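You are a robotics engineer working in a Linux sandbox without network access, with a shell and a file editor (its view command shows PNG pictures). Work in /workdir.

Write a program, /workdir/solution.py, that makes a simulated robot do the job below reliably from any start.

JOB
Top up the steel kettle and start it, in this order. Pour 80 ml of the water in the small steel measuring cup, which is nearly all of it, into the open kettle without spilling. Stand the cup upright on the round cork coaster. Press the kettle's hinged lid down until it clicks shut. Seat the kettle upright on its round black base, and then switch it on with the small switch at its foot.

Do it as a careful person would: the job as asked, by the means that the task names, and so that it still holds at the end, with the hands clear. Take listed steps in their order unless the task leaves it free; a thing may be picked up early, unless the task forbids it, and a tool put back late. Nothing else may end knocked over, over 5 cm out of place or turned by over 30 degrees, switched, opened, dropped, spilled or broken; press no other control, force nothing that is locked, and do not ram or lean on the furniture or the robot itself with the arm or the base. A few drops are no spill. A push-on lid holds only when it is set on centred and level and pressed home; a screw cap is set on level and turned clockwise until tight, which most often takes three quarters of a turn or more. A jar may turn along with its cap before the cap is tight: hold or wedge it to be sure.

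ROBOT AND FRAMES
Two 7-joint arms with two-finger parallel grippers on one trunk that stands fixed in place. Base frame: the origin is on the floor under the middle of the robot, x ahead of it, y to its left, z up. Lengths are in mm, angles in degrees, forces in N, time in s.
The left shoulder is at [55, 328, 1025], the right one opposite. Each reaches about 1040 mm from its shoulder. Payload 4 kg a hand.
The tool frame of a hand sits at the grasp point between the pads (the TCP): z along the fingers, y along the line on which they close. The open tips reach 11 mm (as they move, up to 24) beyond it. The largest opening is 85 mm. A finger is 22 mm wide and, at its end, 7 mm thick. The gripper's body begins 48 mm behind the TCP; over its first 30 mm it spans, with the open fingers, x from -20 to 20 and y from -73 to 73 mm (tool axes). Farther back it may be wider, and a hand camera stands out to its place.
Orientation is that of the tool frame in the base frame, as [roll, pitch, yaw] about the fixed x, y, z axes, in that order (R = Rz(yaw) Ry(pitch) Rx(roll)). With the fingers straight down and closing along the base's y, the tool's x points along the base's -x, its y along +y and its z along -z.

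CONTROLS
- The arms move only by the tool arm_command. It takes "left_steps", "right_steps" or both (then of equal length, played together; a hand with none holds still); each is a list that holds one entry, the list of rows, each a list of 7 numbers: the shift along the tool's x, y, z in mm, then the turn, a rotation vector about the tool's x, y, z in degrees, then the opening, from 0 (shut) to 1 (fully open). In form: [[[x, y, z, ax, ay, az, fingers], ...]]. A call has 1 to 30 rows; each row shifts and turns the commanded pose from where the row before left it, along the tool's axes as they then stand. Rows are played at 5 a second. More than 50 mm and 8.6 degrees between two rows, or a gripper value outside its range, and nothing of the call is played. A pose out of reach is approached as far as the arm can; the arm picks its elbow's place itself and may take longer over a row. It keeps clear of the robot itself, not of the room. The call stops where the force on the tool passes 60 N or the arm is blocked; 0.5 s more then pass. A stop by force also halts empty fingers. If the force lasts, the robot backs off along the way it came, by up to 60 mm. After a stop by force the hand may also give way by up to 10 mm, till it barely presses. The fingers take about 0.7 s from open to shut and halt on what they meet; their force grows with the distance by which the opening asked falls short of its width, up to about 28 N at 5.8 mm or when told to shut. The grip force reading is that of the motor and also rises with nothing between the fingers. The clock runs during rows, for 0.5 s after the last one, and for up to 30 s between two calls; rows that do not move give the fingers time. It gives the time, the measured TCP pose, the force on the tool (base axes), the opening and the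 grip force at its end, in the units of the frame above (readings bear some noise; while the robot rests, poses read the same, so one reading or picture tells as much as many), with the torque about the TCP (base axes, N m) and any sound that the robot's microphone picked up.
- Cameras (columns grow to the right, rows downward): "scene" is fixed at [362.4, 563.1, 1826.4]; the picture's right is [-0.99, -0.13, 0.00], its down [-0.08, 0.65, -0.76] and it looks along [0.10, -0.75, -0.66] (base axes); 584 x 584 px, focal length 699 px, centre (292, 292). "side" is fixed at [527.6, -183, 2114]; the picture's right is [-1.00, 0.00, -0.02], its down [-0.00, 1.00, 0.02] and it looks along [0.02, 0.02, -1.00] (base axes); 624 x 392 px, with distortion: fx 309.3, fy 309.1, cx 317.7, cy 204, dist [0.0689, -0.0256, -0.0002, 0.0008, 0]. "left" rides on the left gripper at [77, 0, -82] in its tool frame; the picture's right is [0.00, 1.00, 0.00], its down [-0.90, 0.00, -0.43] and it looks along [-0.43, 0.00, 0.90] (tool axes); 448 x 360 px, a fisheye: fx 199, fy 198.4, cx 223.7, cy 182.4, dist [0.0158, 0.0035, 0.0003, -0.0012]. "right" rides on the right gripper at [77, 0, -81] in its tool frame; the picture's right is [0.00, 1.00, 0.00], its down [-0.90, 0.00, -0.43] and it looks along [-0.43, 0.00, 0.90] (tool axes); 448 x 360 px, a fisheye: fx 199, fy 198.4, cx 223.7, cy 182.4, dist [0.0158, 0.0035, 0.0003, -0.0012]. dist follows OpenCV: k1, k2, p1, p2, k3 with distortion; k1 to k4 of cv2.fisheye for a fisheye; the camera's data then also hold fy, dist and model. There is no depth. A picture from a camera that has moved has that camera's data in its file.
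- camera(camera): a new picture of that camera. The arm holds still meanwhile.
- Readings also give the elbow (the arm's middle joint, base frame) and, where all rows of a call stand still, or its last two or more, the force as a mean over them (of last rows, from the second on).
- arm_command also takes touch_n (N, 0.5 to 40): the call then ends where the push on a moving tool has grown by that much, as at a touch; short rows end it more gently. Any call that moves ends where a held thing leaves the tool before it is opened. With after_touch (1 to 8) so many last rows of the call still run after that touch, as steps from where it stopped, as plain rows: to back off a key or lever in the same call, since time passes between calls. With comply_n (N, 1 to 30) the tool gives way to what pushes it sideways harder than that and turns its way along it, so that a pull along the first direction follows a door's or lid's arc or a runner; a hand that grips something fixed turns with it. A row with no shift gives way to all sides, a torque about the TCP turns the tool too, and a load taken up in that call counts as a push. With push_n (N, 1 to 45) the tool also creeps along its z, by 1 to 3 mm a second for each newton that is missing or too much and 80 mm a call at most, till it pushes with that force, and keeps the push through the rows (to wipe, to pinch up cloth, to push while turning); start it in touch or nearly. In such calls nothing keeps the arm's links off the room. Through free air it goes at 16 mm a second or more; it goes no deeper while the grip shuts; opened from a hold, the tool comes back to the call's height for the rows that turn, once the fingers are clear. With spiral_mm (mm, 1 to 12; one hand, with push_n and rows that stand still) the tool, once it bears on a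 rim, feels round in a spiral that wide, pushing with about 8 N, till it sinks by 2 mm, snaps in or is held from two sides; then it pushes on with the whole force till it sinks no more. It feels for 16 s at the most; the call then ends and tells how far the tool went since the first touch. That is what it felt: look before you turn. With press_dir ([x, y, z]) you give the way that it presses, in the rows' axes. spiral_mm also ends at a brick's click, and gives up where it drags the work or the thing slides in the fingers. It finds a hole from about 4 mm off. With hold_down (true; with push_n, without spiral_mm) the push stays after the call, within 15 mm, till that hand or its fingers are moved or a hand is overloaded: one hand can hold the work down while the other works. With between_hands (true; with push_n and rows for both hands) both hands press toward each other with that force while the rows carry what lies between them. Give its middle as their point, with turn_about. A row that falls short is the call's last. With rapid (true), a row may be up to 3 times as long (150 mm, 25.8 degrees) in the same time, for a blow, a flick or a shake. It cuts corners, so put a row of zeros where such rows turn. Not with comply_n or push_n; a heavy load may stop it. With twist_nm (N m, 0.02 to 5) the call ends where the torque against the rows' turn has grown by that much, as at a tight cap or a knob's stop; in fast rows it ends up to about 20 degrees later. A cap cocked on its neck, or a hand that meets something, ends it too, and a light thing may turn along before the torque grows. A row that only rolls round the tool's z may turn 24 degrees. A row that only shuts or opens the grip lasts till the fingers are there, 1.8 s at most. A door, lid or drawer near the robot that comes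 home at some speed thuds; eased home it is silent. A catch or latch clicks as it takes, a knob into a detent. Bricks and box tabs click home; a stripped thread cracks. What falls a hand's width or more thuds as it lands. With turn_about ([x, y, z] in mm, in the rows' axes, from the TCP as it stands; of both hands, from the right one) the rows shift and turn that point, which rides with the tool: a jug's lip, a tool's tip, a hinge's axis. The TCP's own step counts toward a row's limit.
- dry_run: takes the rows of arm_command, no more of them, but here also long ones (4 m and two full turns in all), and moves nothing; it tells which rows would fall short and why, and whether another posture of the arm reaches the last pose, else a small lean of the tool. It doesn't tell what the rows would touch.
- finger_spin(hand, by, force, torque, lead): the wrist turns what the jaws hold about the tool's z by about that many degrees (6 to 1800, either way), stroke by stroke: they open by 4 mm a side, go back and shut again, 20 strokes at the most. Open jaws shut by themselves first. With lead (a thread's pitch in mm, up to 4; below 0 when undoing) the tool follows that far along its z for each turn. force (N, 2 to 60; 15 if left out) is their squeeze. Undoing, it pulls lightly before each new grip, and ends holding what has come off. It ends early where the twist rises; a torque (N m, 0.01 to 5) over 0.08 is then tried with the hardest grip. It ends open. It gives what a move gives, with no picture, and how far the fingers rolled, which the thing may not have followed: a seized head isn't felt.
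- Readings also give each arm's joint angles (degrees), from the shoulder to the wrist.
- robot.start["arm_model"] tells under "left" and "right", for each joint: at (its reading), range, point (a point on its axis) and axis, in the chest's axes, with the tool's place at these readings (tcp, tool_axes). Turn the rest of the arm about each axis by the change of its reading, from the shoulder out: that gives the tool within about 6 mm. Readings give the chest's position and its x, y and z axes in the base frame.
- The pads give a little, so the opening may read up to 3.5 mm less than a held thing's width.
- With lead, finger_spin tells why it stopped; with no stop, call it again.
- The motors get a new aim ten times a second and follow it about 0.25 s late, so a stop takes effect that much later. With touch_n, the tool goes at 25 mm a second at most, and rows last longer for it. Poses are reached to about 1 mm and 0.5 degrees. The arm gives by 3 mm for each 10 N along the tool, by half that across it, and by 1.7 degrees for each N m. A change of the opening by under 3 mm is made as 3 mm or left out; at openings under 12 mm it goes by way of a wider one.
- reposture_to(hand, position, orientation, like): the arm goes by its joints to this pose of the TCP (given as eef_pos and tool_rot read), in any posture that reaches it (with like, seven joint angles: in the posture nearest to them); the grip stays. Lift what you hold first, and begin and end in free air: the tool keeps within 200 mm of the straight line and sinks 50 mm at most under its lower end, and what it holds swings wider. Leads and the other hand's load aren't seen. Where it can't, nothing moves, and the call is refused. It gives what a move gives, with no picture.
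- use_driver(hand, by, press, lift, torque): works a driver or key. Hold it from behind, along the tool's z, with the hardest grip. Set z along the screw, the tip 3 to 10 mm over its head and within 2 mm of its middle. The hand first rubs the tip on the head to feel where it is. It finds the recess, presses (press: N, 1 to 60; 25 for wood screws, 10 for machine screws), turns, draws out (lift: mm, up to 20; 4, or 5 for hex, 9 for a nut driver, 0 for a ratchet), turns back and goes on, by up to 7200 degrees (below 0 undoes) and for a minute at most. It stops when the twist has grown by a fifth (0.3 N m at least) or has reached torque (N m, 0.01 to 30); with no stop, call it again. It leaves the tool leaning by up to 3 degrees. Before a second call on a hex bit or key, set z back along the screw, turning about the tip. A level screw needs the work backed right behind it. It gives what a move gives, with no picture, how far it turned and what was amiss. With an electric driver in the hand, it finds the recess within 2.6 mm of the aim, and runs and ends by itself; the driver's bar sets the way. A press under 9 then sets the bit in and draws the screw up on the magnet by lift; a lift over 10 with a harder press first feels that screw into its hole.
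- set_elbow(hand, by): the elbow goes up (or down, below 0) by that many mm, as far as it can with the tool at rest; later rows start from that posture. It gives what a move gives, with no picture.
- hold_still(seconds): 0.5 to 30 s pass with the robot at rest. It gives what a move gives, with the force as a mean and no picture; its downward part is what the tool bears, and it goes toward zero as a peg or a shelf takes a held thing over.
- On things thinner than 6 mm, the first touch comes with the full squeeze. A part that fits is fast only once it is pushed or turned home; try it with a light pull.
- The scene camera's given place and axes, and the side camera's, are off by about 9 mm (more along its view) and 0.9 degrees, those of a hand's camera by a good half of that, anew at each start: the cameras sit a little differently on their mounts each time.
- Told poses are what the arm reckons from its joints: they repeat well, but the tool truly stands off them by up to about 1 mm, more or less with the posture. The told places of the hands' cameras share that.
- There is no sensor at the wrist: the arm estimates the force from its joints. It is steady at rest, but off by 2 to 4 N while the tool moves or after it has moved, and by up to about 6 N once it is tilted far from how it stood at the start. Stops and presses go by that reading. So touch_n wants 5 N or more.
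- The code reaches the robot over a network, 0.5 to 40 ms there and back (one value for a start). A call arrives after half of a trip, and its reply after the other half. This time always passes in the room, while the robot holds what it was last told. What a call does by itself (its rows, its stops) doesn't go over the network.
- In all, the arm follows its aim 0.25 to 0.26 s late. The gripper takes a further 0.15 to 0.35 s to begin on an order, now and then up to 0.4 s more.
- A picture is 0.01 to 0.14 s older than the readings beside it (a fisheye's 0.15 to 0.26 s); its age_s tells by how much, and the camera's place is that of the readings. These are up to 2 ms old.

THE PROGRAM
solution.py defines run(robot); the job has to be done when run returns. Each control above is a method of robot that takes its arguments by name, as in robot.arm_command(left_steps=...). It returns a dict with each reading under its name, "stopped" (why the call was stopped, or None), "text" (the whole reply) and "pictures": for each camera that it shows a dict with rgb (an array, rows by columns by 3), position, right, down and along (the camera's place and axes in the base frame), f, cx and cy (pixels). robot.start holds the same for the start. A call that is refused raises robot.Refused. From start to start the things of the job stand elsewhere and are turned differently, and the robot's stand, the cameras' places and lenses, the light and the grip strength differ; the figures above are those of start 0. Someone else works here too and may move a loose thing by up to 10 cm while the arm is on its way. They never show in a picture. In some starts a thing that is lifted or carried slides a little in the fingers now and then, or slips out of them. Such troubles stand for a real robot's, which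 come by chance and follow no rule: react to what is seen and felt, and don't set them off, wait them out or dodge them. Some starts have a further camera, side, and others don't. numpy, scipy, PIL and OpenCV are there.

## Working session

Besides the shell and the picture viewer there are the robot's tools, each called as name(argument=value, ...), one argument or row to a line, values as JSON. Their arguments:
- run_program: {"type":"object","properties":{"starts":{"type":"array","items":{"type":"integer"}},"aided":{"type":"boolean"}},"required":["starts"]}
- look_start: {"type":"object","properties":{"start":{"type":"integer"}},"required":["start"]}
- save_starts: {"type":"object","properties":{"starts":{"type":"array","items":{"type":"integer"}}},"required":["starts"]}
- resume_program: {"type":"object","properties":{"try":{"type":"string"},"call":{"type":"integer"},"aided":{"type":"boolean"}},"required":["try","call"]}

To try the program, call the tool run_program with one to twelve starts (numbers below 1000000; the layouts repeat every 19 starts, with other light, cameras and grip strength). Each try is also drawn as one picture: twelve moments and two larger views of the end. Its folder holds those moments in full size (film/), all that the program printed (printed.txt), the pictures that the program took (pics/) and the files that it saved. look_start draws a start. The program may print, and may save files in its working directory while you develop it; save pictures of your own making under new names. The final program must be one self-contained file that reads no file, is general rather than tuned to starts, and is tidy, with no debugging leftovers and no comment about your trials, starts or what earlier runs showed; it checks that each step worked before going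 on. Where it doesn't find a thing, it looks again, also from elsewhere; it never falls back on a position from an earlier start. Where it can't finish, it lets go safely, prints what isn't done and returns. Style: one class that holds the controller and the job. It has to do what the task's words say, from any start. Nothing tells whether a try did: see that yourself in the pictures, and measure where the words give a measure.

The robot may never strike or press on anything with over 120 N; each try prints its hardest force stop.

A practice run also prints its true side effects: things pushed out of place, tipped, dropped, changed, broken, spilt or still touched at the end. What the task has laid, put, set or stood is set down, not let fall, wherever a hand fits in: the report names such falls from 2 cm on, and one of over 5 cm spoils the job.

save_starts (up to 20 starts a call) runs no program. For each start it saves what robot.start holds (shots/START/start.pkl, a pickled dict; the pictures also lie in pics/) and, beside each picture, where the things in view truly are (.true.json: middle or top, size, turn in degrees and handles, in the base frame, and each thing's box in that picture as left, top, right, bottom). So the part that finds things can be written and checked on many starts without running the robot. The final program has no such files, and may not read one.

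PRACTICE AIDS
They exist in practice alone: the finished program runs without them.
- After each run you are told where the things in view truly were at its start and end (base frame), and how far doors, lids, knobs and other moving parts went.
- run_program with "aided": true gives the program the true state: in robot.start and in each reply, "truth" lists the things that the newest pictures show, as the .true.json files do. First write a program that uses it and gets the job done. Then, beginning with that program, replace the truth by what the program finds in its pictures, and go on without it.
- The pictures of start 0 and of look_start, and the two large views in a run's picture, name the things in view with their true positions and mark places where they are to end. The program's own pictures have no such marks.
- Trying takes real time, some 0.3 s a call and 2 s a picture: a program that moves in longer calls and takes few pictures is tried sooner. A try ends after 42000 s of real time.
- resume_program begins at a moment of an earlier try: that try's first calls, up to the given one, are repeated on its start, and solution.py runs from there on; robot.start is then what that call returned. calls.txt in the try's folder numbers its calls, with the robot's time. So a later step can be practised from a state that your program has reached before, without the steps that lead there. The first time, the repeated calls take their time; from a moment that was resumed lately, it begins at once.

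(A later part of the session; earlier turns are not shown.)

```bash
cd /workdir/dev/q; cat 4_sight.py 5_things.py
```

```text
    # ---------------------------------------------------------------- cameras

    @staticmethod
    def viewpoint(picture):
        result = np.eye(4)
        result[:3] = np.column_stack([picture[key] for key in ("right", "down", "along", "position")])
        return result

    def look(self, hand=None):
        hand = hand or self.hand
        return self.view(self.call("camera", camera=hand)["pictures"][hand], hand)

    def view(self, picture, hand):
        """A picture with its camera's true pose and the pixels that neither lens rim nor fingers hide."""
        view = dict(picture, hand=hand, told=self.viewpoint(picture), edges={})
        view["pose"] = view["told"] @ self.correction[hand]
        rows, columns = np.indices(picture["rgb"].shape[:2])
        free = np.uint8(np.hypot(columns - view["cx"], rows - view["cy"]) < 1.08 * view["f"])
        wide = self.reading[hand + "_grip_width"] / 2
        tip = 12 + 13 * np.sqrt(max(0.0, 1 - (wide / 44) ** 2))
        within = dict(view, pose=self.mount[hand] @ self.correction[hand])
        for side in (-1, 1):
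            for box in (((-12, wide - 1, tip - 40), (12, wide + 9, tip + 1)),
                        ((-15, wide + 1, tip - 62), (15, wide + 30, tip - 36)),
                        ((-21, 0, -60), (21, 58, -42 + (tip - 12) / 2))):
                corners = np.stack(np.meshgrid(*np.linspace(*box, 3).T), -1).reshape(-1, 3) * [1, side, 1]
                cv2.fillConvexPoly(free, cv2.convexHull(np.int32(project(within, corners))), 0)
        view["free"] = cv2.erode(free, np.ones((5, 5)), borderValue=0)
        return view

    def calibrate(self, views):
        """Finds how the camera really sits on its mount: the counter's grain must agree in all views."""
        grid = np.stack(np.meshgrid(np.arange(280, 1000, 2.0), np.arange(-800, 800, 2.0), self.COUNTER), -1)[:, :, 0]
        plans, pairs = [], []
        for view in views:
            pixels = project(view, grid)
            grey = sample(cv2.cvtColor(view["rgb"], cv2.COLOR_RGB2GRAY).astype(np.float32), pixels)
            grain = cv2.GaussianBlur(grey, None, 1) - cv2.GaussianBlur(grey, None, 5)
            grain /= np.sqrt(cv2.GaussianBlur(grain ** 2, None, 8) + 4)
            plans.append((view, np.uint8(np.clip(128 + 45 * grain, 0, 255)),
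                          cv2.erode(sample(view["free"], pixels), np.ones((19, 19)))))
        for (one, first, free), (other, second, also) in combinations(plans, 2):
            spots = cv2.goodFeaturesToTrack(first, 700, 0.03, 7, mask=free & also)
            if spots is None:
                continue
            found, kept, misfit = cv2.calcOpticalFlowPyrLK(first, second, spots, None, winSize=(19, 19), maxLevel=2)
            good = ((kept > 0) & (misfit < 18))[:, 0] & (np.abs(found - spots).max((1, 2)) < 16)
            pairs.append([(view["told"], apply(inv(view["pose"]), sample(grid, where[good])[:, 0]))
                          for view, where in ((one, spots), (other, found)) if good.any()])

        def on_counter(pose, rays):
            rays = rays @ pose[:3, :3].T
            return pose[:2, 3] + rays[:, :2] * (self.COUNTER - pose[2, 3]) / rays[:, 2:]

        def mismatch(change):
            turned = displaced(change)
            ends = [[on_counter(told @ turned, rays) for told, rays in pair] for pair in pairs if pair]
            return np.concatenate([(one - other).ravel() for one, other in ends] + [change * [0.2, 0.2, 0.2, 2, 2, 2]])

        change = np.zeros(6)
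        for scale in (5.0, 1.0):
            change = least_squares(mismatch, change, loss="cauchy", f_scale=scale).x
        self.correction[views[0]["hand"]] = displaced(change)
        for view in views:
            view["pose"] = view["told"] @ displaced(change)

    # ---------------------------------------------------------------- outlines

    def edges(self, view, blur, tint):
        """The way of a view's edges at each pixel: with their sign, without it, and whether it is free."""
        if (blur, tint) not in view["edges"]:
            red, green, blue = cv2.split(view["rgb"].astype(np.float32))
            shade = 400 * (blue - red) / (red + green + blue + 60) if tint else (red + green + blue) / 3
            dy, dx = np.gradient(cv2.GaussianBlur(shade, None, 0.5 + blur / 4))
            slope = (dx + 1j * dy) / (np.hypot(dx, dy) + 9) * view["free"]
            field = np.dstack([slope.real, slope.imag, (slope ** 2).real, (slope ** 2).imag, view["free"]])
            view["edges"][blur, tint] = cv2.GaussianBlur(field.astype(np.float32), None, blur)
        return view["edges"][blur, tint]

    def trace(self, view, outline, poses):
        """Where an outline lies in a view for each pose, its normals there, and what of it shows."""
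        points, tangents, outward, (thick, side, _) = outline[:, :3], outline[:, 3:6], outline[:, 6:9], outline[:, 9:].T
        eyes = inv(poses) @ view["pose"]
        rays = points - np.float32(eyes[:, None, :3, 3])
        flank = np.cross(tangents, rays)
        flank *= (np.copysign(1, np.einsum("nmk,mk->nm", flank, outward) + 1e-6)
                  / np.sqrt(np.einsum("nmk,nmk->nm", flank, flank)))[..., None]
        rays += thick[:, None] * flank
        turn, camera = np.float32(eyes[:, :3, :3]), dict(view, pose=np.eye(4))
        pixels = project(camera, rays @ turn)
        normals = (project(camera, (rays + flank) @ turn) - pixels) @ np.complex64([1, 1j])
        return pixels, normals / (np.abs(normals) + 1e-6), side * np.einsum("nmk,mk->nm", rays, outward) <= 0

    def match(self, views, outline, poses, blur=0.7, tint=False):
        """For each pose, how well the views' edges follow an outline (about 0.5 at best), and how much shows."""
        total, seen = 0, 0
        for view in views:
            pixels, normals, shows = self.trace(view, outline, poses)
            field = sample(self.edges(view, blur, tint), pixels)
            normals = np.where(outline[:, 11], normals, normals ** 2)
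            field[..., :2] = np.where(outline[:, 11:], field[..., :2], field[..., 2:4])
            total += (shows * (field[..., 0] * normals.real + field[..., 1] * normals.imag)).sum(1)
            seen += (shows * field[..., 4]).sum(1)
        return np.array([total, seen]) / (len(outline) * len(views))

    def fit(self, views, outline, guess, spread, tint=False):
        """The best pose near a guess, and its match. spread holds mm along and degrees about its axes."""
        best = np.zeros((1, 6))
        for blur in (3, 3, 3, 1.5, 1.5, 1.5, 1.5, 0.7, 0.7, 0.7, 0.7):
            steps = self.random.normal(0, 1, (400, 6)) * np.exp(-self.random.uniform(0, 5 - blur, (400, 6)))
            tries = np.resize(best, steps.shape)
            tries += steps + (tries - self.random.permutation(tries)) * self.random.uniform(-1, 1, (400, 1))
            tries[:len(best)] = best
            poses = guess @ displaced(tries * spread)
            scores, seen = self.match(views, outline, poses, blur, tint)
            order = np.argsort(0.002 * (tries ** 2).sum(1) - scores)
            best = tries[order[:20]]
        return poses[order[0]], (scores / (0.3 + 0.7 * seen))[order[0]]

    # ---------------------------------------------------------------- finding things

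    def parts(self, name):
        return self.OUTLINES["open kettle" if name == "kettle" and self.lid_open else name]

    def search(self, views, name, middle, reach):
        """Looks for a thing within reach of a place, first by its round part or as it was turned there."""
        outline, tint, wide = np.vstack(self.parts(name)), name == "coaster", len(views) > 1
        blur, count = (1.5, 60) if wide else (3, 20)
        grid = np.stack(np.meshgrid(*[np.arange(-far, far, 3.5) for far in reach], 0), -1)[:, :, 0] + middle[:3]
        spots, poses = [], frame(grid.reshape(-1, 3), middle[3])
        for part in [self.parts(name)[0][::2]] + [outline[::3]] * (name in self.where):
            scores = self.match(views, part, poses, blur, tint)[0].reshape(grid.shape[:2])
            peaks = scores >= cv2.dilate(scores, np.ones((5, 5)))
            spots.extend(grid[peaks][np.argsort(-scores[peaks])[:count]])
        poses = frame(np.array(spots)[:, None], np.arange(0, 360, 3.0))
        scores = self.match(views, outline, poses.reshape(-1, 4, 4), blur, tint)[0].reshape(len(poses), -1)
        guesses = [matrix(middle)] + [poses[i, scores[i].argmax()] for i in np.argsort(-scores.max(1))[:4]]
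        fits = [self.fit(views, outline, guess, (6, 6, 0, 0, 0, 5), tint) for guess in guesses]
        scores = self.match(views, outline, np.array([pose for pose, _ in fits]), 0.7, tint)[0]
        return fits[np.argmax(scores + 0.02 * np.eye(len(fits))[0])]

    def note(self, name, spot):
        """Notes where a thing is, and keeps the arms clear of it."""
        self.where[name], within = spot, matrix(spot)
        if name == "cup":
            self.block("cup", (-39, -39, -52), (39, 39, 0), within, True)
            self.block("cup handle", (39, -9, -4), (126, 9, 0), within)
        elif name == "kettle":
            self.block("kettle foot", (-78, -78, 0), (78, 78, 90), within, True)
            self.block("kettle", (-69, -69, 0), (69, 69, 196), within, True)
            self.block("kettle handle", (60, -12, 25), (139, 12, 192), within)
            hinge = within @ frame((62, 0, 199), 0, 82 * self.lid_open)
            self.block("kettle lid", (-118, -60, -8), (2, 60, 20), hinge, True)
        elif name == "blender":
            (x, y, top), far = spot[:3], 2000.0
            self.block("counter", (x - 404, -far, 0), (far, far, top))
            self.block("left appliances", (x - 109, y - 109, 0), (far, far, top + 170))
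            self.block("right appliances", (x - 64, -far, 0), (far, y - 326, top + 200))
            self.block("far left", (x - 354, y + 590, 0), (far, far, top + 100))
            self.block("corner", (-far, -far, 0), (far, y - 516, top + 375))
            self.block("wall cabinets", (x - 164, -far, top + 630), (far, far, 3000))
            self.block("mast", (-200, -110, 0), (110, 110, 3000))

    def spot(self, views, name):
        """Looks for a thing near its last place in each of the views; gives how far it moved, if seen."""
        before = self.where[name]
        pose, score = max((self.search([view], name, before, (130, 130)) for view in views), key=lambda found: found[1])
        if score < self.LEAST_MATCH[name]:
            return None
        self.note(name, upright(pose))
        return norm(pose[:2, 3] - before[:2])

    def survey(self):
        """Looks over the counter from three sides with each hand, and from new sides each time."""
        views = []
        for hand in ("left", "right"):
            self.use(hand)
            self.rest()
            for posture in self.SURVEY:
                other = self.random.uniform(-1, 1, 7) * [15, 0, 0, 0, 0, 0, 30] * bool(self.surveys)
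                self.swing(posture + other)
                views.append(self.look())
            self.calibrate(views[-3:])
        self.surveys += 1
        for name in ("kettle", "cup", "coaster", "base", "blender"):
            height = self.where[name][2] if name in self.where else self.COUNTER + 52 * (name == "cup")
            middle, reach = place((600, -80, height)), (360, 520)
            if name == "blender":
                middle, reach = self.where["base"] + place((-26, 201, 0)), (70, 70)
            pose, score = self.search(views, name, middle, reach)
            if score > self.LEAST_MATCH[name]:
                self.note(name, upright(pose))
            elif name not in self.where:
                raise RuntimeError(f"the {name} is not in sight")

    def locate(self, name):
        """Looks at a thing from close by. Follows it if it has been moved, and searches anew if it is gone."""
        for attempt in range(4):
            hand, here = self.hand, self.where[name]
            height, distance, tilt, toward = {"cup": (0, 170, (0, 15), (0, 360)),
                                              "base": (17, 330, (10, 25), (120, 240)),
                                              "kettle": (196, 270, (12, 30), here[3] + np.array([-50, 20]))}[name]
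            grip = frame(distance * UP, 0, 16) @ frame(0 * UP, -90) @ DOWN @ inv(self.mount[hand])
            self.travel(self.plan(lambda *angles: ([place(here[:3] + height * UP, *angles)], grip, 0),
                                  [(-120, 120) if name == "cup" else (-70, 70), tilt, toward])[1])
            change = self.spot([self.look()], name)
            if change is not None and change < 35:
                return self.where[name]
            if change is None and attempt:
                self.survey()
                self.use(hand)
        raise RuntimeError(f"the {name} is not in sight")

    def watch(self, name):
        """Looks for a thing with both hands' cameras as they stand; gives how far it has moved."""
        change = self.spot([self.look("left"), self.look("right")], name)
        if change is None:
            raise RuntimeError(f"the {name} is not where it was")
        return change

    def confirm(self, name):
        """Makes sure, with the hand close to a thing, that it is still there. Gives its place and the view."""
        view, before = self.look(), matrix(self.where[name])
        pose, score = self.fit([view], np.vstack(self.parts(name)), before, (5, 5, 0, 0, 0, 2.5))
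        change = displacement(inv(before) @ pose)
        if score < self.LEAST_MATCH[name] or norm(change) > 15:
            self.spot([view], name)
            raise RuntimeError(f"the {name} has been moved")
        self.note(name, upright(before @ displaced(beyond(change, 7))))
        return self.where[name], view

    def held(self):
        return upright(self.aim[self.hand] @ inv(self.grip))

    def check_grip(self, name):
        """Sees how the held thing now sits in the fingers, and allows for it from here on. Gives the view."""
        view, spread = self.look(), (5, 2, 4, 1, 6, 1.5) if name == "cup" else (3, 4, 4, 3, 3, 4)
        pivot = frame(self.grip[:3, 3])
        expected = self.pose() @ inv(self.grip) @ pivot
        pose, score = self.fit([view], moved(inv(pivot), np.vstack(self.parts(name))), expected, spread)
        if score < self.LEAST_MATCH[name] or not self.holding():
            raise RuntimeError(f"the {name} has slipped")
        slide = displaced(beyond(displacement(inv(expected) @ pose), (6, 6, 5, 4, 3, 4)))
        self.grip = pivot @ inv(slide) @ inv(pivot) @ self.grip
        return view

    def water(self, view, cup):
        """The millilitres in the upright cup, by the height at which its far wall turns blue."""
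        pose, _ = self.fit([view], self.CUP_RIM, matrix(cup), (4, 4, 3, 0, 0, 0))
        depths = np.arange(6, 40, 0.25)[:, None, None]
        wall = heading(np.linspace(140, 220, 60)) * (38 - depths / 6.5) - depths * UP
        red, green, blue = sample(np.float32(view["rgb"]), project(view, apply(pose, wall))).T
        tint = ((blue + green - 2 * red) / (red + green + blue + 1)).mean(0)
        rise = np.gradient(cv2.GaussianBlur(tint[:, None], None, 3)[:, 0])
        return 90 + 3.7 * (24.3 - depths.flat[rise.argmax()]) if rise.max() > 0.002 else 0.0

    def lid_is_up(self, views):
        kettle = matrix(self.where["kettle"])[None]
        return max(self.match([view], self.RAISED_LID, kettle, 1.5)[0, 0] for view in views) > 0.15

    def lamp_is_lit(self):
        """Tells whether there is a bright dot amid the switch's dark pad."""
        view, kettle = self.look(), self.where["kettle"]
        dots = np.stack(np.meshgrid(np.arange(98, 128), np.arange(-14, 15), 18), -1).reshape(-1, 1, 3)
        points = dots + np.vstack([0 * UP, 8 * heading(np.arange(0, 360, 30))])
        shade = sample(np.float32(view["rgb"][..., 2]), project(view, apply(frame(kettle[:3], kettle[3] - 60), points)))
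        return (shade[:, 0] - shade[:, 1:].max(1)).max() > 70
```

```bash
cd /workdir/dev/q; cat 6_job.py z_dev.py; cat ../nd.py
```

```text
    # ---------------------------------------------------------------- the cup

    TILTS, KEPT = [88, 85, 80, 74, 68, 60], [1, 2.3, 5.8, 11, 18.5, 30]
    POUR_RANGES = [(50, 170), (70, 130), (0, 8), (20, 140)]

    @staticmethod
    def cup_grip(lean, radius, camera=180):
        return frame(np.multiply.outer(radius, heading(0)) - 2 * UP, camera, lean) @ DOWN

    def descend_on(self, name, height):
        """Lowers the open fingers round a thing's handle, checking before and after that it is there."""
        spot, _ = self.confirm(name)
        self.follow([spot + place(height * UP), spot], touch_n=12)
        return spot

    def turn_cup(self):
        """Turns the cup where it stands, so that its handle points to the left hand."""
        self.use("right")
        cup = self.locate("cup")
        self.fingers(45)

        def route(azimuth, way, camera, lean, x, y):
            azimuth = cup[3] + wrap(azimuth - cup[3])
            azimuth = azimuth - 360 * np.sign(azimuth - cup[3]) * (way > 0.8)
            turned = place(cup[:3] + np.stack([x, y, 0 * x], -1), azimuth)
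            cost = (lean / 30) ** 2 + ((azimuth % 360 - 95) / 60) ** 2 + (x ** 2 + y ** 2) / 80 ** 2
            return ([cup + place(75 * UP), cup, turned, turned + place(75 * UP)],
                    self.cup_grip(lean, 66, 180 * np.round(camera)), cost)

        choices, posture = self.plan(route, [(75, 125), (0, 1), (0, 1), (-15, 15), (0, 30), (0, 80)],
                                     ("counter",), self.CUP_POINTS, "cup")
        (_, _, turned, clear), self.grip, _ = route(*choices)
        self.travel(posture)
        down = self.descend_on("cup", 75)
        down[3] = cup[3] + wrap(down[3] - cup[3])
        self.take(0)
        self.follow([down, down + place(2 * UP), turned + place(2 * UP), turned], 50, 25)
        self.note("cup", turned)
        self.release()
        self.follow([turned, clear])

    @staticmethod
    def tipped(kettle, azimuth, toward, aside, tilt):
        """The cup's place when it is tipped by tilt with its lip over the kettle's opening.

        While the wall is steep the water clings to it and falls backward, so the lip leads the middle."""
        lean = np.radians(tilt)
        lip = kettle[:3] + 20 * min(np.cos(lean), 0.7) * heading(toward) - np.multiply.outer(aside, heading(kettle[3]))
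        lip = lip + UP * (196 + 18 + 60 * max(np.cos(lean), 0.2))
        return place(lip - 39 * (np.cos(lean) * heading(toward) - np.sin(lean) * UP), azimuth, tilt, toward)

    def pouring_way(self, cup, azimuth, lip, aside, side):
        """From where the cup is, up beside the kettle, level to over its opening, and tipping."""
        kettle, toward = self.where["kettle"], azimuth + lip
        tipping = [self.tipped(kettle, azimuth, toward, aside, tilt) for tilt in (0, 40, 85)]
        beside = kettle[:3] + 150 * heading(side)
        beside[..., 2] = tipping[0][..., 2]
        above = cup[:3] + UP * max(0.0, self.COUNTER + 110 - cup[2])
        return [place(cup[:3], cup[3], 0, toward), place(above, cup[3], 0, toward),
                place(beside, azimuth, 0, toward)] + tipping

    def take_cup(self):
        """Lifts the cup by its handle with the left hand, and gives two readings of the water in it."""
        if abs(wrap(self.where["cup"][3] - 115)) > 70:
            self.turn_cup()
        self.use("left")
        self.fingers(85)
        cup = self.locate("cup")
        self.watch("kettle")
        self.fingers(45)

        def route(lean, *pour):
            way = self.pouring_way(cup, *pour)
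            return [way[1]] + way, self.cup_grip(lean, 72), ((lean - 58) / 30) ** 2

        try:
            (lean, *_), posture = self.plan(route, [(40, 64)] + self.POUR_RANGES, ("counter",), self.CUP_POINTS, "cup")
        except RuntimeError:
            self.turn_cup()
            raise
        self.grip = self.cup_grip(lean, 72)
        self.travel(posture)
        cup = self.descend_on("cup", 58)
        standing = self.water(self.confirm("cup")[1], cup)
        self.take(0)
        self.follow([cup, cup + place(15 * UP)], 40)
        self.call("hold_still", seconds=1.5)
        return [standing, self.water(self.check_grip("cup"), self.held())]

    def pour(self):
        readings = self.take_cup()
        for _ in range(4):
            cup = self.held()
            choices, _ = self.plan(lambda *pour: (self.pouring_way(cup, *pour), self.grip, 0), self.POUR_RANGES,
                                   ("counter",), self.CUP_POINTS, "cup", from_here=True)
            way = self.pouring_way(cup, *choices)
            self.follow(way[:3], 80, 20)
            self.call("hold_still", seconds=1.5)
            readings.append(self.water(self.check_grip("cup"), self.held()))
            if self.watch("kettle") < 10:
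                break
        else:
            raise RuntimeError("the kettle does not stay in its place")
        self.fill = self.fill or np.median(readings)
        steps, (azimuth, lip, aside, _) = len(self.trail), choices
        # The cup keeps as much as lies below its lip. A little more than 80 ml is let out, so that none lacks.
        last = np.interp(self.fill - 84, self.KEPT, self.TILTS)

        def tip(start, end, turning):
            tilts = np.linspace(start, end, int(abs(end - start) / 8) + 2)
            self.follow([self.tipped(self.where["kettle"], azimuth, azimuth + lip, aside, tilt) for tilt in tilts],
                        turning=turning)

        self.follow(way[2:4], 80, 20)
        tip(0, 20, 15)
        self.check_grip("cup")
        if self.watch("kettle") > 12 or not self.lid_is_up([self.look("left"), self.look("right")]):
            raise RuntimeError("the kettle is not open under the cup")
        tip(20, last, 6)
        self.call("hold_still", seconds=4)
        tip(last, 0, 20)
        self.follow([way[3], way[2]], 80, 20)
        del self.trail[steps:]
        if self.water(self.check_grip("cup"), self.held()) > self.fill - 60:
            raise RuntimeError("the water is still in the cup")

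    def put_cup(self):
        if not self.trail:
            self.survey()
            self.take_cup()
        self.watch("coaster")
        for _ in range(4):
            cup = self.held()

            def route(azimuth):
                down = place(self.where["coaster"][:3] + 57 * UP, azimuth)
                above = down + place(70 * UP)
                return [cup, above + place(110 * heading(azimuth - 90)), above, down], self.grip, 0

            choices, _ = self.plan(route, [(50, 180)], ("counter",), self.CUP_POINTS, "cup", from_here=True)
            self.follow(route(*choices)[0][:2])
            self.check_grip("cup")
            if self.watch("coaster") < 15:
                break
        _, beside, above, down = route(*choices)[0]
        self.follow([beside, above, down + place(8 * UP)], 80)
        self.lower(10, 6)
        self.note("cup", down)
        self.release()
        self.shift(55 * UP, 60)
        self.fingers(85)
        cup = self.locate("cup")
        self.spot([self.look("right")], "coaster")
        if norm(cup[:2] - self.where["coaster"][:2]) > 14:
            raise RuntimeError("the cup is not amid the coaster")

    # ---------------------------------------------------------------- the kettle

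    def press(self, forces):
        """Presses straight down with growing force until something clicks."""
        before = self.clicks
        for force in forces:
            if self.clicks == before:
                self.lower(30, force)

    def shut_lid(self):
        """Pushes the lid over from behind with the shut fingers, and presses on its knob."""
        self.use("right")
        self.fingers(85)
        kettle = self.locate("kettle")
        self.fingers(0)

        def route(roll, lean, steep, side):
            kettle = self.where["kettle"]
            spots = [(115, 335, lean), (100, 297, lean), (12, 292, lean), (0, 275, steep), (-13, 240, steep)]
            way = [place(kettle[:3] + r * heading(kettle[3]) + z * UP, toward + side + 180 + roll, tilt, toward + side)
                   for r, z, tilt in spots]
            return way, self.TIP, (steep / 30) ** 2 + (side / 60) ** 2

        toward, before = kettle[3], self.clicks
        choices, posture = self.plan(route, [(-20, 20), (35, 55), (5, 35), (-45, 45)], ("kettle lid",))
        self.travel(posture)
        self.confirm("kettle")
        way, self.grip, _ = route(*choices)
        self.follow(way[:2], 80)
        self.follow(way[1:3], 40)
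        self.follow(way[2:], 80)
        self.press((20, 32, 40))
        self.shift(60 * UP)
        self.lid_open = False
        self.note("kettle", self.where["kettle"])
        self.fingers(85)
        self.locate("kettle")
        self.lid_open = self.lid_is_up([self.look()])
        self.note("kettle", self.where["kettle"])
        if self.lid_open or self.clicks == before:
            raise RuntimeError("the lid has not clicked shut")

    def turn_kettle(self, kettle):
        """Turns the kettle where it stands, so that its handle points to the right."""
        self.fingers(55)

        def route(azimuth, lean):
            turned = place(kettle[:3], kettle[3] + wrap(azimuth - kettle[3]))
            return ([kettle + place(70 * UP), kettle, turned, turned + place(70 * UP)],
                    frame((98, 0, 182), 180, lean) @ DOWN, ((azimuth - 292) / 20) ** 2)

        choices, posture = self.plan(route, [(285, 300), (5, 40)], ("counter",), self.KETTLE_POINTS, "kettle")
        (_, _, turned, clear), self.grip, _ = route(*choices)
        self.travel(posture)
        down = self.descend_on("kettle", 70)
        down[3] = kettle[3] + wrap(down[3] - kettle[3])
        self.take(0)
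        self.follow([down, turned], turning=20)
        self.note("kettle", turned)
        self.release()
        self.follow([turned, clear])
        self.fingers(85)

    @staticmethod
    def kettle_grip(skew, rise):
        """From the side across the handle: one finger in its loop, the other outside and lower down."""
        return frame((125, 0, 116), skew) @ frame(0 * UP, 0, rise, 90) @ frame(0 * UP, 52, 90, -90) @ DOWN

    @staticmethod
    def carrying_way(kettle, seat, azimuth, early, high, ahead):
        """Up from where the kettle is, turning on the way to before the base, then over it and down."""
        top = seat + np.multiply.outer(high, UP)
        front = np.multiply.outer(ahead, heading(180))
        lifted = top * UP + kettle[:3] * (1 - UP)
        return [kettle, place(lifted, kettle[3]), place(top + front, kettle[3] + (azimuth - kettle[3]) * early),
                place(top + front * 0.6, azimuth), place(seat + 35 * UP, azimuth), place(seat, azimuth)]

    def seat_kettle(self):
        self.use("right")
        self.fingers(85)
        kettle = self.locate("kettle")
        near = norm(kettle[:2] - self.where["base"][:2]) < 60
        if not near:
            if abs(wrap(kettle[3] - 292)) > 14:
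                self.turn_kettle(kettle)
            self.locate("base")
            self.spot([self.look()], "blender")
            kettle = self.locate("kettle")
        seat = self.where["base"][:3] + 16 * UP
        self.fingers(80)

        def route(skew, rise, azimuth, *carry):
            grip = self.kettle_grip(skew, rise)
            before = kettle + place(-55 * (matrix(kettle) @ grip)[..., :3, 2])
            cost = (skew / 30) ** 2 + (rise / 40) ** 2 + ((azimuth - 222) / 20) ** 2 + (carry[1] / 400) ** 2
            return [before + place(130 * UP), before] + self.carrying_way(kettle, seat, azimuth, *carry), grip, cost

        carry = [(0, 1), (35, 36), (0, 1)] if near else [(0, 1), (45, 180), (80, 200)]
        choices, posture = self.plan(route, [(0, 8), (5, 20), (208, 232)] + carry,
                                     ("counter",), self.KETTLE_POINTS, "kettle")
        (above, before, *_), self.grip, _ = route(*choices)
        self.travel(posture)
        self.follow([above, before], touch_n=15)
        kettle, _ = self.confirm("kettle")
        _, before, *way = route(*choices)[0]
        self.follow([before, kettle], 60, touch_n=15)
        self.confirm("kettle")
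        self.take(43)
        self.follow([kettle, kettle + place(25 * UP)], 15)
        self.check_grip("kettle")
        self.follow([kettle + place(25 * UP)] + way[1:4], 70, 20)
        self.check_grip("kettle")
        self.follow(way[3:5], 50, 20)
        self.lower(45, 11)
        self.note("kettle", way[-1])
        self.release()
        self.move(self.aim[self.hand] @ frame(-55 * UP), 60)
        self.shift(130 * UP)
        if norm(self.locate("kettle")[:2] - seat[:2]) > 10:
            raise RuntimeError("the kettle does not sit amid its base")

    def switch_on(self):
        self.use("right")
        kettle = self.where["kettle"]
        self.fingers(0)

        def route(roll, lean, side):
            toward, pad = kettle[3] - 60 + side, kettle[:3] + 115 * heading(kettle[3] - 60) + 26 * UP
            away = 90 * frame(0 * UP, 0, lean, toward)[..., :3, 2]
            way = [place(pad + offset, toward + 180 + roll, lean, toward) for offset in (away + 14 * UP, 14 * UP, -10 * UP)]
            return way, self.TIP, ((lean - 35) / 40) ** 2

        choices, posture = self.plan(route, [(-180, 180), (15, 55), (-30, 40)], ("counter",))
        (clear, over, _), self.grip, _ = route(*choices)
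        self.travel(posture)
        for forces in ((8, 16, 26), (30, 40)):
            self.confirm("kettle")
            self.follow([clear, over], 60)
            self.press(forces)
            self.follow([over, clear], 60)
            if self.lamp_is_lit():
                return
        self.done -= 1  # the switch holds only while the kettle is seated
        raise RuntimeError("the switch's lamp is not lit")

    # ---------------------------------------------------------------- the job

    def unfold(self):
        """Takes both hands up and back from the counter, then to rest."""
        for self.hand in ("left", "right"):
            self.shift((1260 - self.read("eef_pos")[2]) * UP)
            self.shift((300 - self.read("eef_pos")[0]) * heading(0))
            self.reposture(self.REST)

    def run(self):
        steps = [(self.unfold, "raise the arms"), (self.survey, "find the things"),
                 (self.pour, "pour 80 ml into the kettle"), (self.put_cup, "stand the cup on the coaster"),
                 (self.shut_lid, "shut the lid"), (self.seat_kettle, "seat the kettle on its base"),
                 (self.switch_on, "switch the kettle on"), (self.rest, "take the hand clear")]
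        troubles, setbacks = (RuntimeError, self.robot.Refused), []
        while len(setbacks) < self.ATTEMPTS:
            try:
                if self.done > 1 and setbacks[-2:] == [self.done] * 2:
                    self.survey()
                while self.done < len(steps):
                    steps[self.done][0]()
                    self.done += 1
                return
            except troubles as trouble:
                print(f"Could not {steps[self.done][1]} yet: {trouble}")
                setbacks.append(self.done)
                with suppress(*troubles):
                    self.let_go()
        with suppress(*troubles):
            self.rest()
        print("Not done:", "; ".join(words for _, words in steps[self.done:]))


def run(robot):
    KettleJob(robot).run()


import pickle, sys, time
np.set_printoptions(suppress=True,linewidth=200)
def bearing(v): return np.degrees(np.arctan2(v[1],v[0]))
class Dev(KettleJob):
    def __init__(s,robot):
        s.truth={}; s.shots=[]; s.first={}; s.tnote(robot.start); s.quiet=True; s.log=[]; super().__init__(robot)
    def say(s,*a,loud=False):
        l=' '.join(str(x) for x in a); s.log.append('%6.1f %s'%(s.reading['time_s'],l))
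        if loud or not s.quiet: print(l)
    def tnote(s,rep):
        tr=rep.get('truth') or []
        if isinstance(tr,dict): tr=tr.get('things',[])
        s.seen=[t['name'] for t in tr]
        for t in tr:
            o=s.truth.get(t['name'])
            if o and t['name'] in('kettle','measuring cup','cork coaster') and not s.trail and getattr(s,'lastheld',0)<s.shotn.get(t['name'],0) and norm(np.subtract(t['centre'],o['centre']))>6:
                s.say('MOVED',t['name'],o['centre'],o['yaw'],'->',t['centre'],t['yaw'],'t',s.reading['time_s'],'step',s.done,loud=True)
            s.truth[t['name']]=t; s.shotn[t['name']]=s.reading['time_s'] if hasattr(s,'reading') else 0
    shotn={}; trail=[]
    def call(s,control,**kw):
        r=super().call(control,**kw)
        if s.trail: s.lastheld=r['time_s']+0.01
        if control=='camera': s.tnote(r)
        if r.get('stopped'): s.say('STOP',who(),r['stopped'][:110],loud='changed by as much' not in r['stopped'])
        for l in r['text'].split('\n'):
            if 'heard' in l or 'reach' in l: s.say(l[:150],who(),loud='heard: click'!=l.strip())
        return r
    def tpose(s,name):
        try:
            if name=='kettle': k=s.truth['kettle'];p=np.array(k['centre'])-31.5*heading(k['yaw']);p[2]=k['foot_top_z'][0];return place(p,k['yaw']%360)
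            if name=='cup': k=s.truth['measuring cup'];p=np.array(k['centre'])-43.5*heading(k['yaw']);p[2]=k['foot_top_z'][1];return place(p,k['yaw']%360)
            if name=='base': return place([*s.truth['kettle base']['top'][:2],914])
            if name=='coaster': return place([*s.truth['cork coaster']['centre'][:2],914])
            if name=='blender': return place([*(np.array(s.truth['blender base dial']['centre'][:2])+(98,17)),914])
        except KeyError: return None
    def err(s,name,p):
        t=s.tpose(name)
        if t is None: return p[:4].round(1)
        e=(p-t)[:4]; e[3]=wrap(e[3]) if name in('kettle','cup') else 0; return e.round(1)
    def look(s,hand=None):
        v=super().look(hand)
        s.shots.append(dict({k:x for k,x in v.items() if k!='edges'},tag=who(),truth=dict(s.truth),seen=s.seen,tool=s.pose(),grip=s.grip,where=dict(s.where),lid=s.lid_open,t=s.reading['time_s'],read={k:x for k,x in s.reading.items() if k not in('pictures','truth')}))
        v['n']=len(s.shots)-1; return v
    def calibrate(s,views):
        super().calibrate(views); s.say('cal',displacement(s.correction[s.hand]).round(1))
        for v in views:
            if 'n' in v: s.shots[v['n']]['pose']=v['pose']
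    def search(s,views,name,*a):
        p,sc=super().search(views,name,*a); s.say('search',who(),name,'#%d'%views[-1]['n'],views[-1]['hand'],'%.2f'%sc,s.err(name,upright(p))); return p,sc
    def fit(s,*a,**k):
        s.lastfit=super().fit(*a,**k); return s.lastfit
    def confirm(s,name):
        try: return super().confirm(name)
        finally: s.say('confirm',who(),name,'#%d'%(len(s.shots)-1),'%.2f'%s.lastfit[1],'fit',s.err(name,upright(s.lastfit[0])),'used',s.err(name,s.where[name]))
    def check_grip(s,name):
        g=s.grip
        try: return super().check_grip(name)
        finally:
            pv=frame(g[:3,3]); T=s.pose()@inv(s.grip); k=s.truth.get('kettle' if name=='kettle' else 'measuring cup'); c=(31.5,0,98) if name=='kettle' else (43.5,0,-26)
            s.say('grip',who(),name,'#%d'%(len(s.shots)-1),'%.2f'%s.lastfit[1],'seen',displacement(inv(s.pose()@inv(g)@pv)@s.lastfit[0]).round(1),*(('left',(apply(inv(T),np.array([k['centre']]))[0]-c).round(1),'tilt',k['tilt']) if k else ()),'w',s.read('grip_width'),s.read('finger_force'))
    def water(s,v,c):
        w=super().water(v,c); s.say('water %.1f'%w); return w
    def lid_is_up(s,views):
        s.say('lid',[round(float(s.match([v],s.RAISED_LID,matrix(s.where['kettle'])[None],1.5)[0,0]),2) for v in views]); return super().lid_is_up(views)
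    def lamp_is_lit(s):
        r=super().lamp_is_lit(); s.say('lamp',r); return r
    def strain(s,*a):
        r=super().strain(*a); s.laststrain=(r,a); return r
    def plan(s,*a,**k):
        ch=None
        try: ch,q=super().plan(*a,**k); return ch,q
        finally:
            r,(P,*o)=s.laststrain; i=r.argmin()
            if len(o)>1 and o[1] is not None: o[1]=o[1][i:i+1]
            g=s.gaps(P[i:i+1],*o); s.say('plan',who(),'%.2f'%r[i],None if ch is None else ch.round(),{n:round(float(x[0])) for n,x in g.items() if x[0]<25},loud=ch is None)
    def finish(s):
        pickle.dump(s.shots,open('shots.pkl','wb')); open('log.txt','w').write('\n'.join(s.log)+'\n')
        print('t %.0f'%s.reading['time_s'],'fill',s.fill,'pics',len(s.shots))
def who():
    f=sys._getframe(1); n=[]
    while f:
        c=f.f_code.co_name
        if c in('survey','locate','watch','confirm','check_grip','take_cup','turn_cup','pour','put_cup','shut_lid','turn_kettle','seat_kettle','switch_on','let_go','lamp_is_lit','press','take','release','travel') and (not n or n[-1]!=c): n.append(c)
        f=f.f_back
    return '/'.join(n[:2][::-1])
def run(robot):
    d=Dev(robot)
    try: d.run()
    finally: d.finish()
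import sys,time,glob,pickle,os; sys.path.insert(0,'/workdir/dev')
from cam import start
os.chdir('/workdir')
exec(''.join(open(f).read() for f in sorted(glob.glob('dev/q/[1-6]_*.py'))+['dev/q/z_dev.py']))
class R: pass
r_=R(); r_.start=start(0)[0]; j=KettleJob(r_); D=Dev(r_)
def shots(run):
    S=pickle.load(open(sorted(glob.glob('runs/'+run+'*'))[0]+'/shots.pkl','rb'))
    for n,v in enumerate(S): v['edges']={}; v['n']=n; v['run']=run
    return S
def tplace(v,name): D.truth=v['truth']; return D.tpose(name)
def terr(v,name,p): D.truth=v['truth']; return D.err(name,upright(p) if p.ndim==2 else p)
def sheet(ims,cols,name='dev/a.jpg'):
    H=max(i.shape[0] for i in ims);W=max(i.shape[1] for i in ims);t=[]
    for i in ims: a=np.zeros((H,W,3),np.uint8);a[:i.shape[0],:i.shape[1]]=i;t.append(a)
    while len(t)%cols:t.append(np.zeros((H,W,3),np.uint8))
    cv2.imwrite(name,np.vstack([np.hstack(t[k:k+cols]) for k in range(0,len(t),cols)]),[1,92])
def draw(v,items=(),sc=1,crop=None):
    im=cv2.resize(v['rgb'][...,::-1],None,fx=sc,fy=sc,interpolation=cv2.INTER_CUBIC); allp=[]
    for shape,pose in items:
        p,n,s=j.trace(v,shape,pose[None]); 
        for a,c in zip(p[0],s[0]):
            if c: a=(a+0.5)*sc-0.5; allp.append(a); cv2.circle(im,tuple(np.int32(np.round(a*16))),16,(0,255,0),-1,cv2.LINE_AA,4)
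    if crop:
        c=(np.min(allp,0)+np.max(allp,0))/2; x0,y0=np.int32(np.clip(c-crop/2,0,np.array(im.shape[1::-1])-crop)); im=im[y0:y0+crop,x0:x0+crop].copy()
    cv2.putText(im,'%s#%d %s'%(v['run'][:3],v['n'],v['tag']),(3,14),0,0.45,(0,255,255),1); return im
def layouts():
    import json; L=[]
    for n in range(19):
        T={}
        for f in glob.glob('shots/%d/pics/*.true.json'%n):
            d=json.load(open(f)); d=d if isinstance(d,list) else d.get('things',d)
            for t in d: T[t['name']]=t
        D.truth=T; w={k:D.tpose(k) for k in ('kettle','cup','coaster','base','blender')}
        if w['base'] is None: w['base']=w['blender']-place((-26,201,0))
        if w['blender'] is None: w['blender']=w['base']+place((-26,201,0))
        L.append(w)
    return L
def offline(w,hand,lid=False,opening=80):
    d=Dev(r_); d.lid_open=lid; d.hand=hand; d.use(hand); d.opening[hand]=opening
    for k,p in w.items():
        if p is not None: d.note(k,p)
    return d
```

```bash
cd /workdir/dev; cat res.py x3.py; echo ------; cat k1.py; echo -----; cat k2.py; ls ../runs | tail -20
```

```text
class Shim:
    def __init__(s,robot,start): s._r=robot; s.start=start
    def __getattr__(s,n): return getattr(s._r,n)
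def restore(robot,run,n,hand,cls=None):
    st=pickle.load(open('/workdir/shots/%s/start.pkl'%run.split('start')[1],'rb')); S=pickle.load(open('/workdir/runs/%s/shots.pkl'%run,'rb'))
    d=(cls or Dev)(Shim(robot,st)); v=S[n]; d.reading={**st,**v['read'],**robot.start}
    for h,k in (('left',2),('right',5)): d.correction[h]=inv(S[k]['told'])@S[k]['pose']
    for w in S[:n+1]:
        if 'survey' not in w['tag']: d.correction[w['hand']]=inv(w['told'])@w['pose']
    d.lid_open=v['lid']; d.grip=v['grip']; d.surveys=1
    for k,p in v['where'].items(): d.note(k,p)
    for d.hand in ('left','right'): d.aim[d.hand]=d.pose(); d.opening[d.hand]=float(d.read('grip_width')) if d.read('finger_force')<5 else 0
    d.hand=hand; d.use(hand); return d
def kg(rise,x,z,ga,deep=0): return frame((x,0,z))@frame(0*UP,0,rise,90)@frame(0*UP,ga,90,-90)@frame(-deep*UP)@DOWN
def run(robot):
    d=restore(robot,'026_start60',36,'right'); seat=d.where['base'][:3]+16*UP
    def show(tag):
        v=d.look(); k=d.truth['kettle']; T=d.pose()@inv(d.grip)
        print(tag,'t %.1f'%d.reading['time_s'],(apply(inv(T),np.array([k['centre']]))[0]-(31.5,0,98)).round(1),'yaw %.0f'%wrap(k['yaw']-upright(T)[3]),'tilt',k['tilt'],'w',d.read('grip_width'),d.read('finger_force'),d.read('wrist_force')[2])
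    try:
        d.look(); kettle=d.tpose('kettle'); d.fingers(80)
        entry,hook=kg(0,124,112,56),kg(0,123.5,122,42)
        def route(azimuth,*carry):
            before=kettle+place(-55*(matrix(kettle)@hook)[...,:3,2])
            return [before+place(130*UP),before]+d.carrying_way(kettle,seat,azimuth,*carry),hook,((azimuth-222)/20)**2+(carry[1]/100)**2
        ch,q=d.plan(route,[(208,232),(0,1),(35,180),(80,200)],("counter",),d.KETTLE_POINTS,"kettle"); print(ch)
        (above,before,*way),_,_=route(*ch); d.grip=entry
        d.travel(q); d.follow([above,before],touch_n=15); d.follow([before,kettle],60,touch_n=15); show('in')
        d.grip=hook; d.move(matrix(kettle)@hook,30,15); show('rolled')
        d.fingers(58); show('shut')
        d.follow([kettle,kettle+place(25*UP)],15); show('lift')
        P=d.between([kettle+place(25*UP)]+way[1:5],90,40)
        for a,b in zip(P,P[1:]): d.follow([a,b],70,20); show(b[:4].round())
        d.lower(45,11); show('down'); d.release(); show('open')
        d.move(d.aim['right']@inv(hook)@entry,30,15); d.grip=entry; show('unrolled')
        d.move(d.aim['right']@frame(-55*UP),60); show('back'); print(d.tpose('kettle')[:3]-seat)
    finally: d.finish()
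------
exec(open('/workdir/dev/nd.py').read())
import io,contextlib
L=layouts()
def kg(skew,rise,z=128,ga=42): return frame((122.5,0,z),skew)@frame(0*UP,0,rise,90)@frame(0*UP,ga,90,-90)@DOWN
cases=[(n,(0,0)) for n in (0,3,5,6,7,11,13,18)]+[(11,(-50,-70)),(5,(-50,-80)),(2,(60,80)),(8,(80,-60))]
for i,(n,dd) in enumerate(cases):
    if i%2!=int(sys.argv[1]): continue
    w=dict(L[n]); w['kettle']=place(w['kettle'][:3]+(*dd,0),292); w['cup']=place(w['coaster'][:3]+57*UP,110); out=[]
    for rr in ((225,262),(262,305)):
        d=offline(w,'right',opening=70); seat=w['base'][:3]+16*UP
        def route(first,rise,azimuth,*carry):
            kettle=place(w['kettle'][:3],first)
            grip=kg(0,rise); before=kettle+place(-55*(matrix(kettle)@grip)[...,:3,2])
            cost=(rise+2)/10+((azimuth-222)/20)**2+(carry[1]/200)**2
            return [before+place(110*UP),before]+d.carrying_way(kettle,seat,azimuth,*carry),grip,cost
        with contextlib.redirect_stdout(io.StringIO()):
            try: ch,q=d.plan(route,[rr,(-2,20),(208,232),(0,1),(35,180),(80,200)],("counter",),d.KETTLE_POINTS,"kettle")
            except RuntimeError: pass
        r,(P,*o)=d.laststrain; P=P[r.argmin()]
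        out.append(d.log[-1][13:].replace("'",'').replace(' appliances','')+' j4 %.0f j6 %.0f'%(P[:,3].max(),abs(P[:,5]).max()))
    print(n,w['kettle'][:2].round(),w['base'][:2],*out,sep=' | ')
-----
import numpy as np
from scipy.interpolate import CubicSpline
from scipy.optimize import least_squares
c=np.array([(68,177.5,12),(92,177.7,11.5),(111.5,172,11.3),(122,152,11.2),(124,114,10.7),(126.4,78,10.3),(121,55.5,10),(106,45.5,10),(82,39,10.5)])
s=np.r_[0,np.cumsum(np.linalg.norm(np.diff(c,axis=0),axis=1))]; B=CubicSpline(s,c)(np.arange(0,s[-1],0.1))
def contact(x,z,w,ga,side,T):
    g=np.radians(ga); u=np.array([-np.sin(g),np.cos(g)])*side; v=np.array([np.cos(g),np.sin(g)])
    C=np.array([x,z])+u*(w/2+T/2); p=B[:,:2]-C; a=np.clip(p@u,-T/2,T/2); b=np.clip(p@v,-11,11); q=a[:,None]*u+b[:,None]*v
    d=np.linalg.norm(p-q,axis=1)-B[:,2]; i=d.argmin(); n=(p-q)[i]; return d[i],C+q[i],n/np.linalg.norm(n),u
for T in (7,10):
  for ga in (38,42,46):
    for z in (118,122,126,130,134):
        r=least_squares(lambda k:[contact(k[0],z,k[1],ga,sd,T)[0]+0.7 for sd in (1,-1)],[123,62],diff_step=1e-3).x
        (_,p1,n1,u1),(_,p2,n2,u2)=[contact(r[0],z,r[1],ga,sd,T) for sd in (1,-1)]
        cr=lambda a,b:a[0]*b[1]-a[1]*b[0]; G=np.array([15,80])
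        N=np.linalg.solve([[n1[0],n2[0]],[cr(p1-G,n1),cr(p2-G,n2)]],[0,0]) 
        # moment about the contact 2 fixes N1; report what share of the weight the shape carries
        N1=-cr(G-p2,[0,-13.7])/cr(p1-p2,n1); N2=-N1*n1[0]/n2[0]; up=N1*n1[1]+N2*n2[1]
        print(T,ga,z,'x %.1f w %.1f'%tuple(r),'carried %.1f'%up,'motor %.1f'%((-N1*n1@u1-N2*n2@u2)/2),'open80 gap %.1f'%contact(r[0],z,80,ga,1,T)[0],'open70 %.1f'%contact(r[0],z,70,ga,1,T)[0])
023_start32
024_start2
025_start38
025_start39
025_start41
026_start57
026_start58
026_start60
026_start61
026_start62
026_start63
027_start57
028_start57
030_start57
031_start57
032_start57
033_start57
034_start60
035_start60
036_start60
```

```bash
cd /workdir; cat runs/026_start60/log.txt | tail -70; ls runs/026_start60 runs/026_start60/film
```

```text
 375.5 search survey kettle #53 right 0.19 [ 146.8  -95.1 -149.    34.1]
 375.5 search survey cup #53 right 0.21 [-1.8  3.5  0.   0.9]
 375.5 search survey coaster #53 right 0.27 [-1.5  1.2  0.   0. ]
 375.5 search survey base #53 right 0.34 [-1.1 -0.8  0.   0. ]
 375.5 search survey blender #53 right 0.12 [-11.   -5.9   0.    0. ]
 395.4 plan seat_kettle/locate 0.54 None {}
 412.9 cal [ 7.   2.2 -8.7  0.1 -0.1 -0.1]
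 433.6 cal [ 2.3  4.8 -2.3 -0.1 -0.5 -0.1]
 433.6 search survey kettle #59 right 0.14 [  -7.5  212.  -149.   136.7]
 433.6 search survey cup #59 right 0.21 [-2.2  1.2  0.  -0.6]
 433.6 search survey coaster #59 right 0.32 [-1.  -0.1  0.   0. ]
 433.6 search survey base #59 right 0.37 [-0.9  0.3  0.   0. ]
 433.6 search survey blender #59 right 0.11 [-11.3  -4.5   0.    0. ]
 452.8 plan seat_kettle/locate 0.63 None {'wall cabinets': 18}
 472.1 cal [ 7.3  0.1 -7.9 -0.1 -0.2 -0.6]
 489.2 cal [ 2.   5.8 -3.2 -0.  -0.5 -0.2]
 489.2 search survey kettle #65 right 0.15 [   3.6  384.4 -149.    31.3]
 489.2 search survey cup #65 right 0.14 [557.4  82.2   0.  152. ]
 489.2 search survey coaster #65 right 0.29 [-0.6 -0.8  0.   0. ]
 489.2 search survey base #65 right 0.40 [-0.5  0.5  0.   0. ]
 489.2 search survey blender #65 right 0.11 [-3.9 -2.8  0.   0. ]
 507.4 plan seat_kettle/locate 0.51 None {}
 522.7 cal [ 7.5  0.7 -7.2  0.  -0.  -0.9]
 541.7 cal [ 2.4  3.7 -4.8 -0.2 -0.5 -0.1]
 541.7 search survey kettle #71 right 0.16 [ 108.7 -208.5 -149.    99.2]
 541.7 search survey cup #71 right 0.24 [-2.3  0.2  0.  -0.6]
 541.7 search survey coaster #71 right 0.29 [-0.5 -2.3  0.   0. ]
 541.7 search survey base #71 right 0.29 [-0.8 -0.1  0.   0. ]
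 541.7 search survey blender #71 right 0.15 [-1.9 -3.   0.   0. ]
 561.8 plan seat_kettle/locate 0.63 None {'wall cabinets': 15}
 581.7 cal [  7.3   2.6 -10.4   0.2  -0.1  -0. ]
 599.5 cal [ 1.9  4.  -2.2 -0.2 -0.5 -0.1]
 599.5 search survey kettle #77 right 0.13 [-115.   293.4 -149.    59.2]
 599.5 search survey cup #77 right 0.16 [556.2  73.1   0.  153.3]
 599.5 search survey coaster #77 right 0.34 [-1.   0.5  0.   0. ]
 599.5 search survey base #77 right 0.40 [-1.9 -0.1  0.   0. ]
 599.5 search survey blender #77 right 0.13 [-32.2 -17.8   0.    0. ]
 619.8 plan seat_kettle/locate 0.56 None {}
 636.7 cal [ 7.6  3.2 -8.4  0.2 -0.  -0.3]
 651.8 cal [ 2.4  5.  -4.3 -0.1 -0.5 -0. ]
 651.8 search survey kettle #83 right 0.16 [  -1.9  203.6 -149.   166.8]
 651.8 search survey cup #83 right 0.13 [552.8  43.5   0.  154.2]
 651.8 search survey coaster #83 right 0.32 [-0.2  0.2  0.   0. ]
 651.8 search survey base #83 right 0.33 [-1.4  0.2  0.   0. ]
 651.8 search survey blender #83 right 0.12 [-8.9 -4.   0.   0. ]
 672.7 plan seat_kettle/locate 0.29 None {}
 694.4 cal [ 7.5  2.4 -8.7  0.1 -0.1 -0. ]
 712.4 cal [ 1.9  4.3 -2.8 -0.1 -0.5 -0.1]
 712.4 search survey kettle #89 right 0.15 [   4.2  195.2 -149.   172.7]
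 712.4 search survey cup #89 right 0.18 [555.1  67.3   0.  153.6]
 712.4 search survey coaster #89 right 0.29 [-0.5  0.1  0.   0. ]
 712.4 search survey base #89 right 0.34 [-2.3  0.6  0.   0. ]
 712.4 search survey blender #89 right 0.13 [-4.3 -5.7  0.   0. ]
 732.2 plan seat_kettle/locate 0.47 None {}
 748.0 cal [ 7.5  1.4 -8.7  0.  -0.1 -0.2]
 767.8 cal [ 1.5  4.7 -3.6 -0.1 -0.4 -0.2]
 767.8 search survey kettle #95 right 0.14 [ -81.4  319.5 -149.    37.9]
 767.8 search survey cup #95 right 0.26 [-1.6  1.4  0.   0.3]
 767.8 search survey coaster #95 right 0.30 [-0.5 -0.2  0.   0. ]
 767.8 search survey base #95 right 0.35 [-2.1 -0.3  0.   0. ]
 767.8 search survey blender #95 right 0.15 [-8.2 -3.9  0.   0. ]
 787.2 plan seat_kettle/locate 0.58 None {}
 798.3 cal [ 6.7  1.5 -5.6 -0.1 -0.2 -0.6]
 811.6 cal [ 0.9  5.6 -0.3  0.1 -0.4  0.2]
 811.6 search survey kettle #101 right 0.15 [  -3.4  199.1 -149.   168.6]
 811.6 search survey cup #101 right 0.22 [-0.2  1.5  0.   0.9]
 811.6 search survey coaster #101 right 0.30 [0.8 0.4 0.  0. ]
 811.6 search survey base #101 right 0.36 [-0.4  3.4  0.   0. ]
 811.6 search survey blender #101 right 0.11 [-4.7  1.3  0.   0. ]
 830.4 plan seat_kettle/locate 0.43 None {}
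runs/026_start60:
calls.txt
film
film.png
log.txt
pics
printed.txt
shots.pkl
solution.py

runs/026_start60/film:
00_0s.png
01_36s.png
02_82s.png
03_115s.png
04_147s.png
05_187s.png
06_251s.png
07_318s.png
08_418s.png
09_535s.png
10_709s.png
11_833s.png
```

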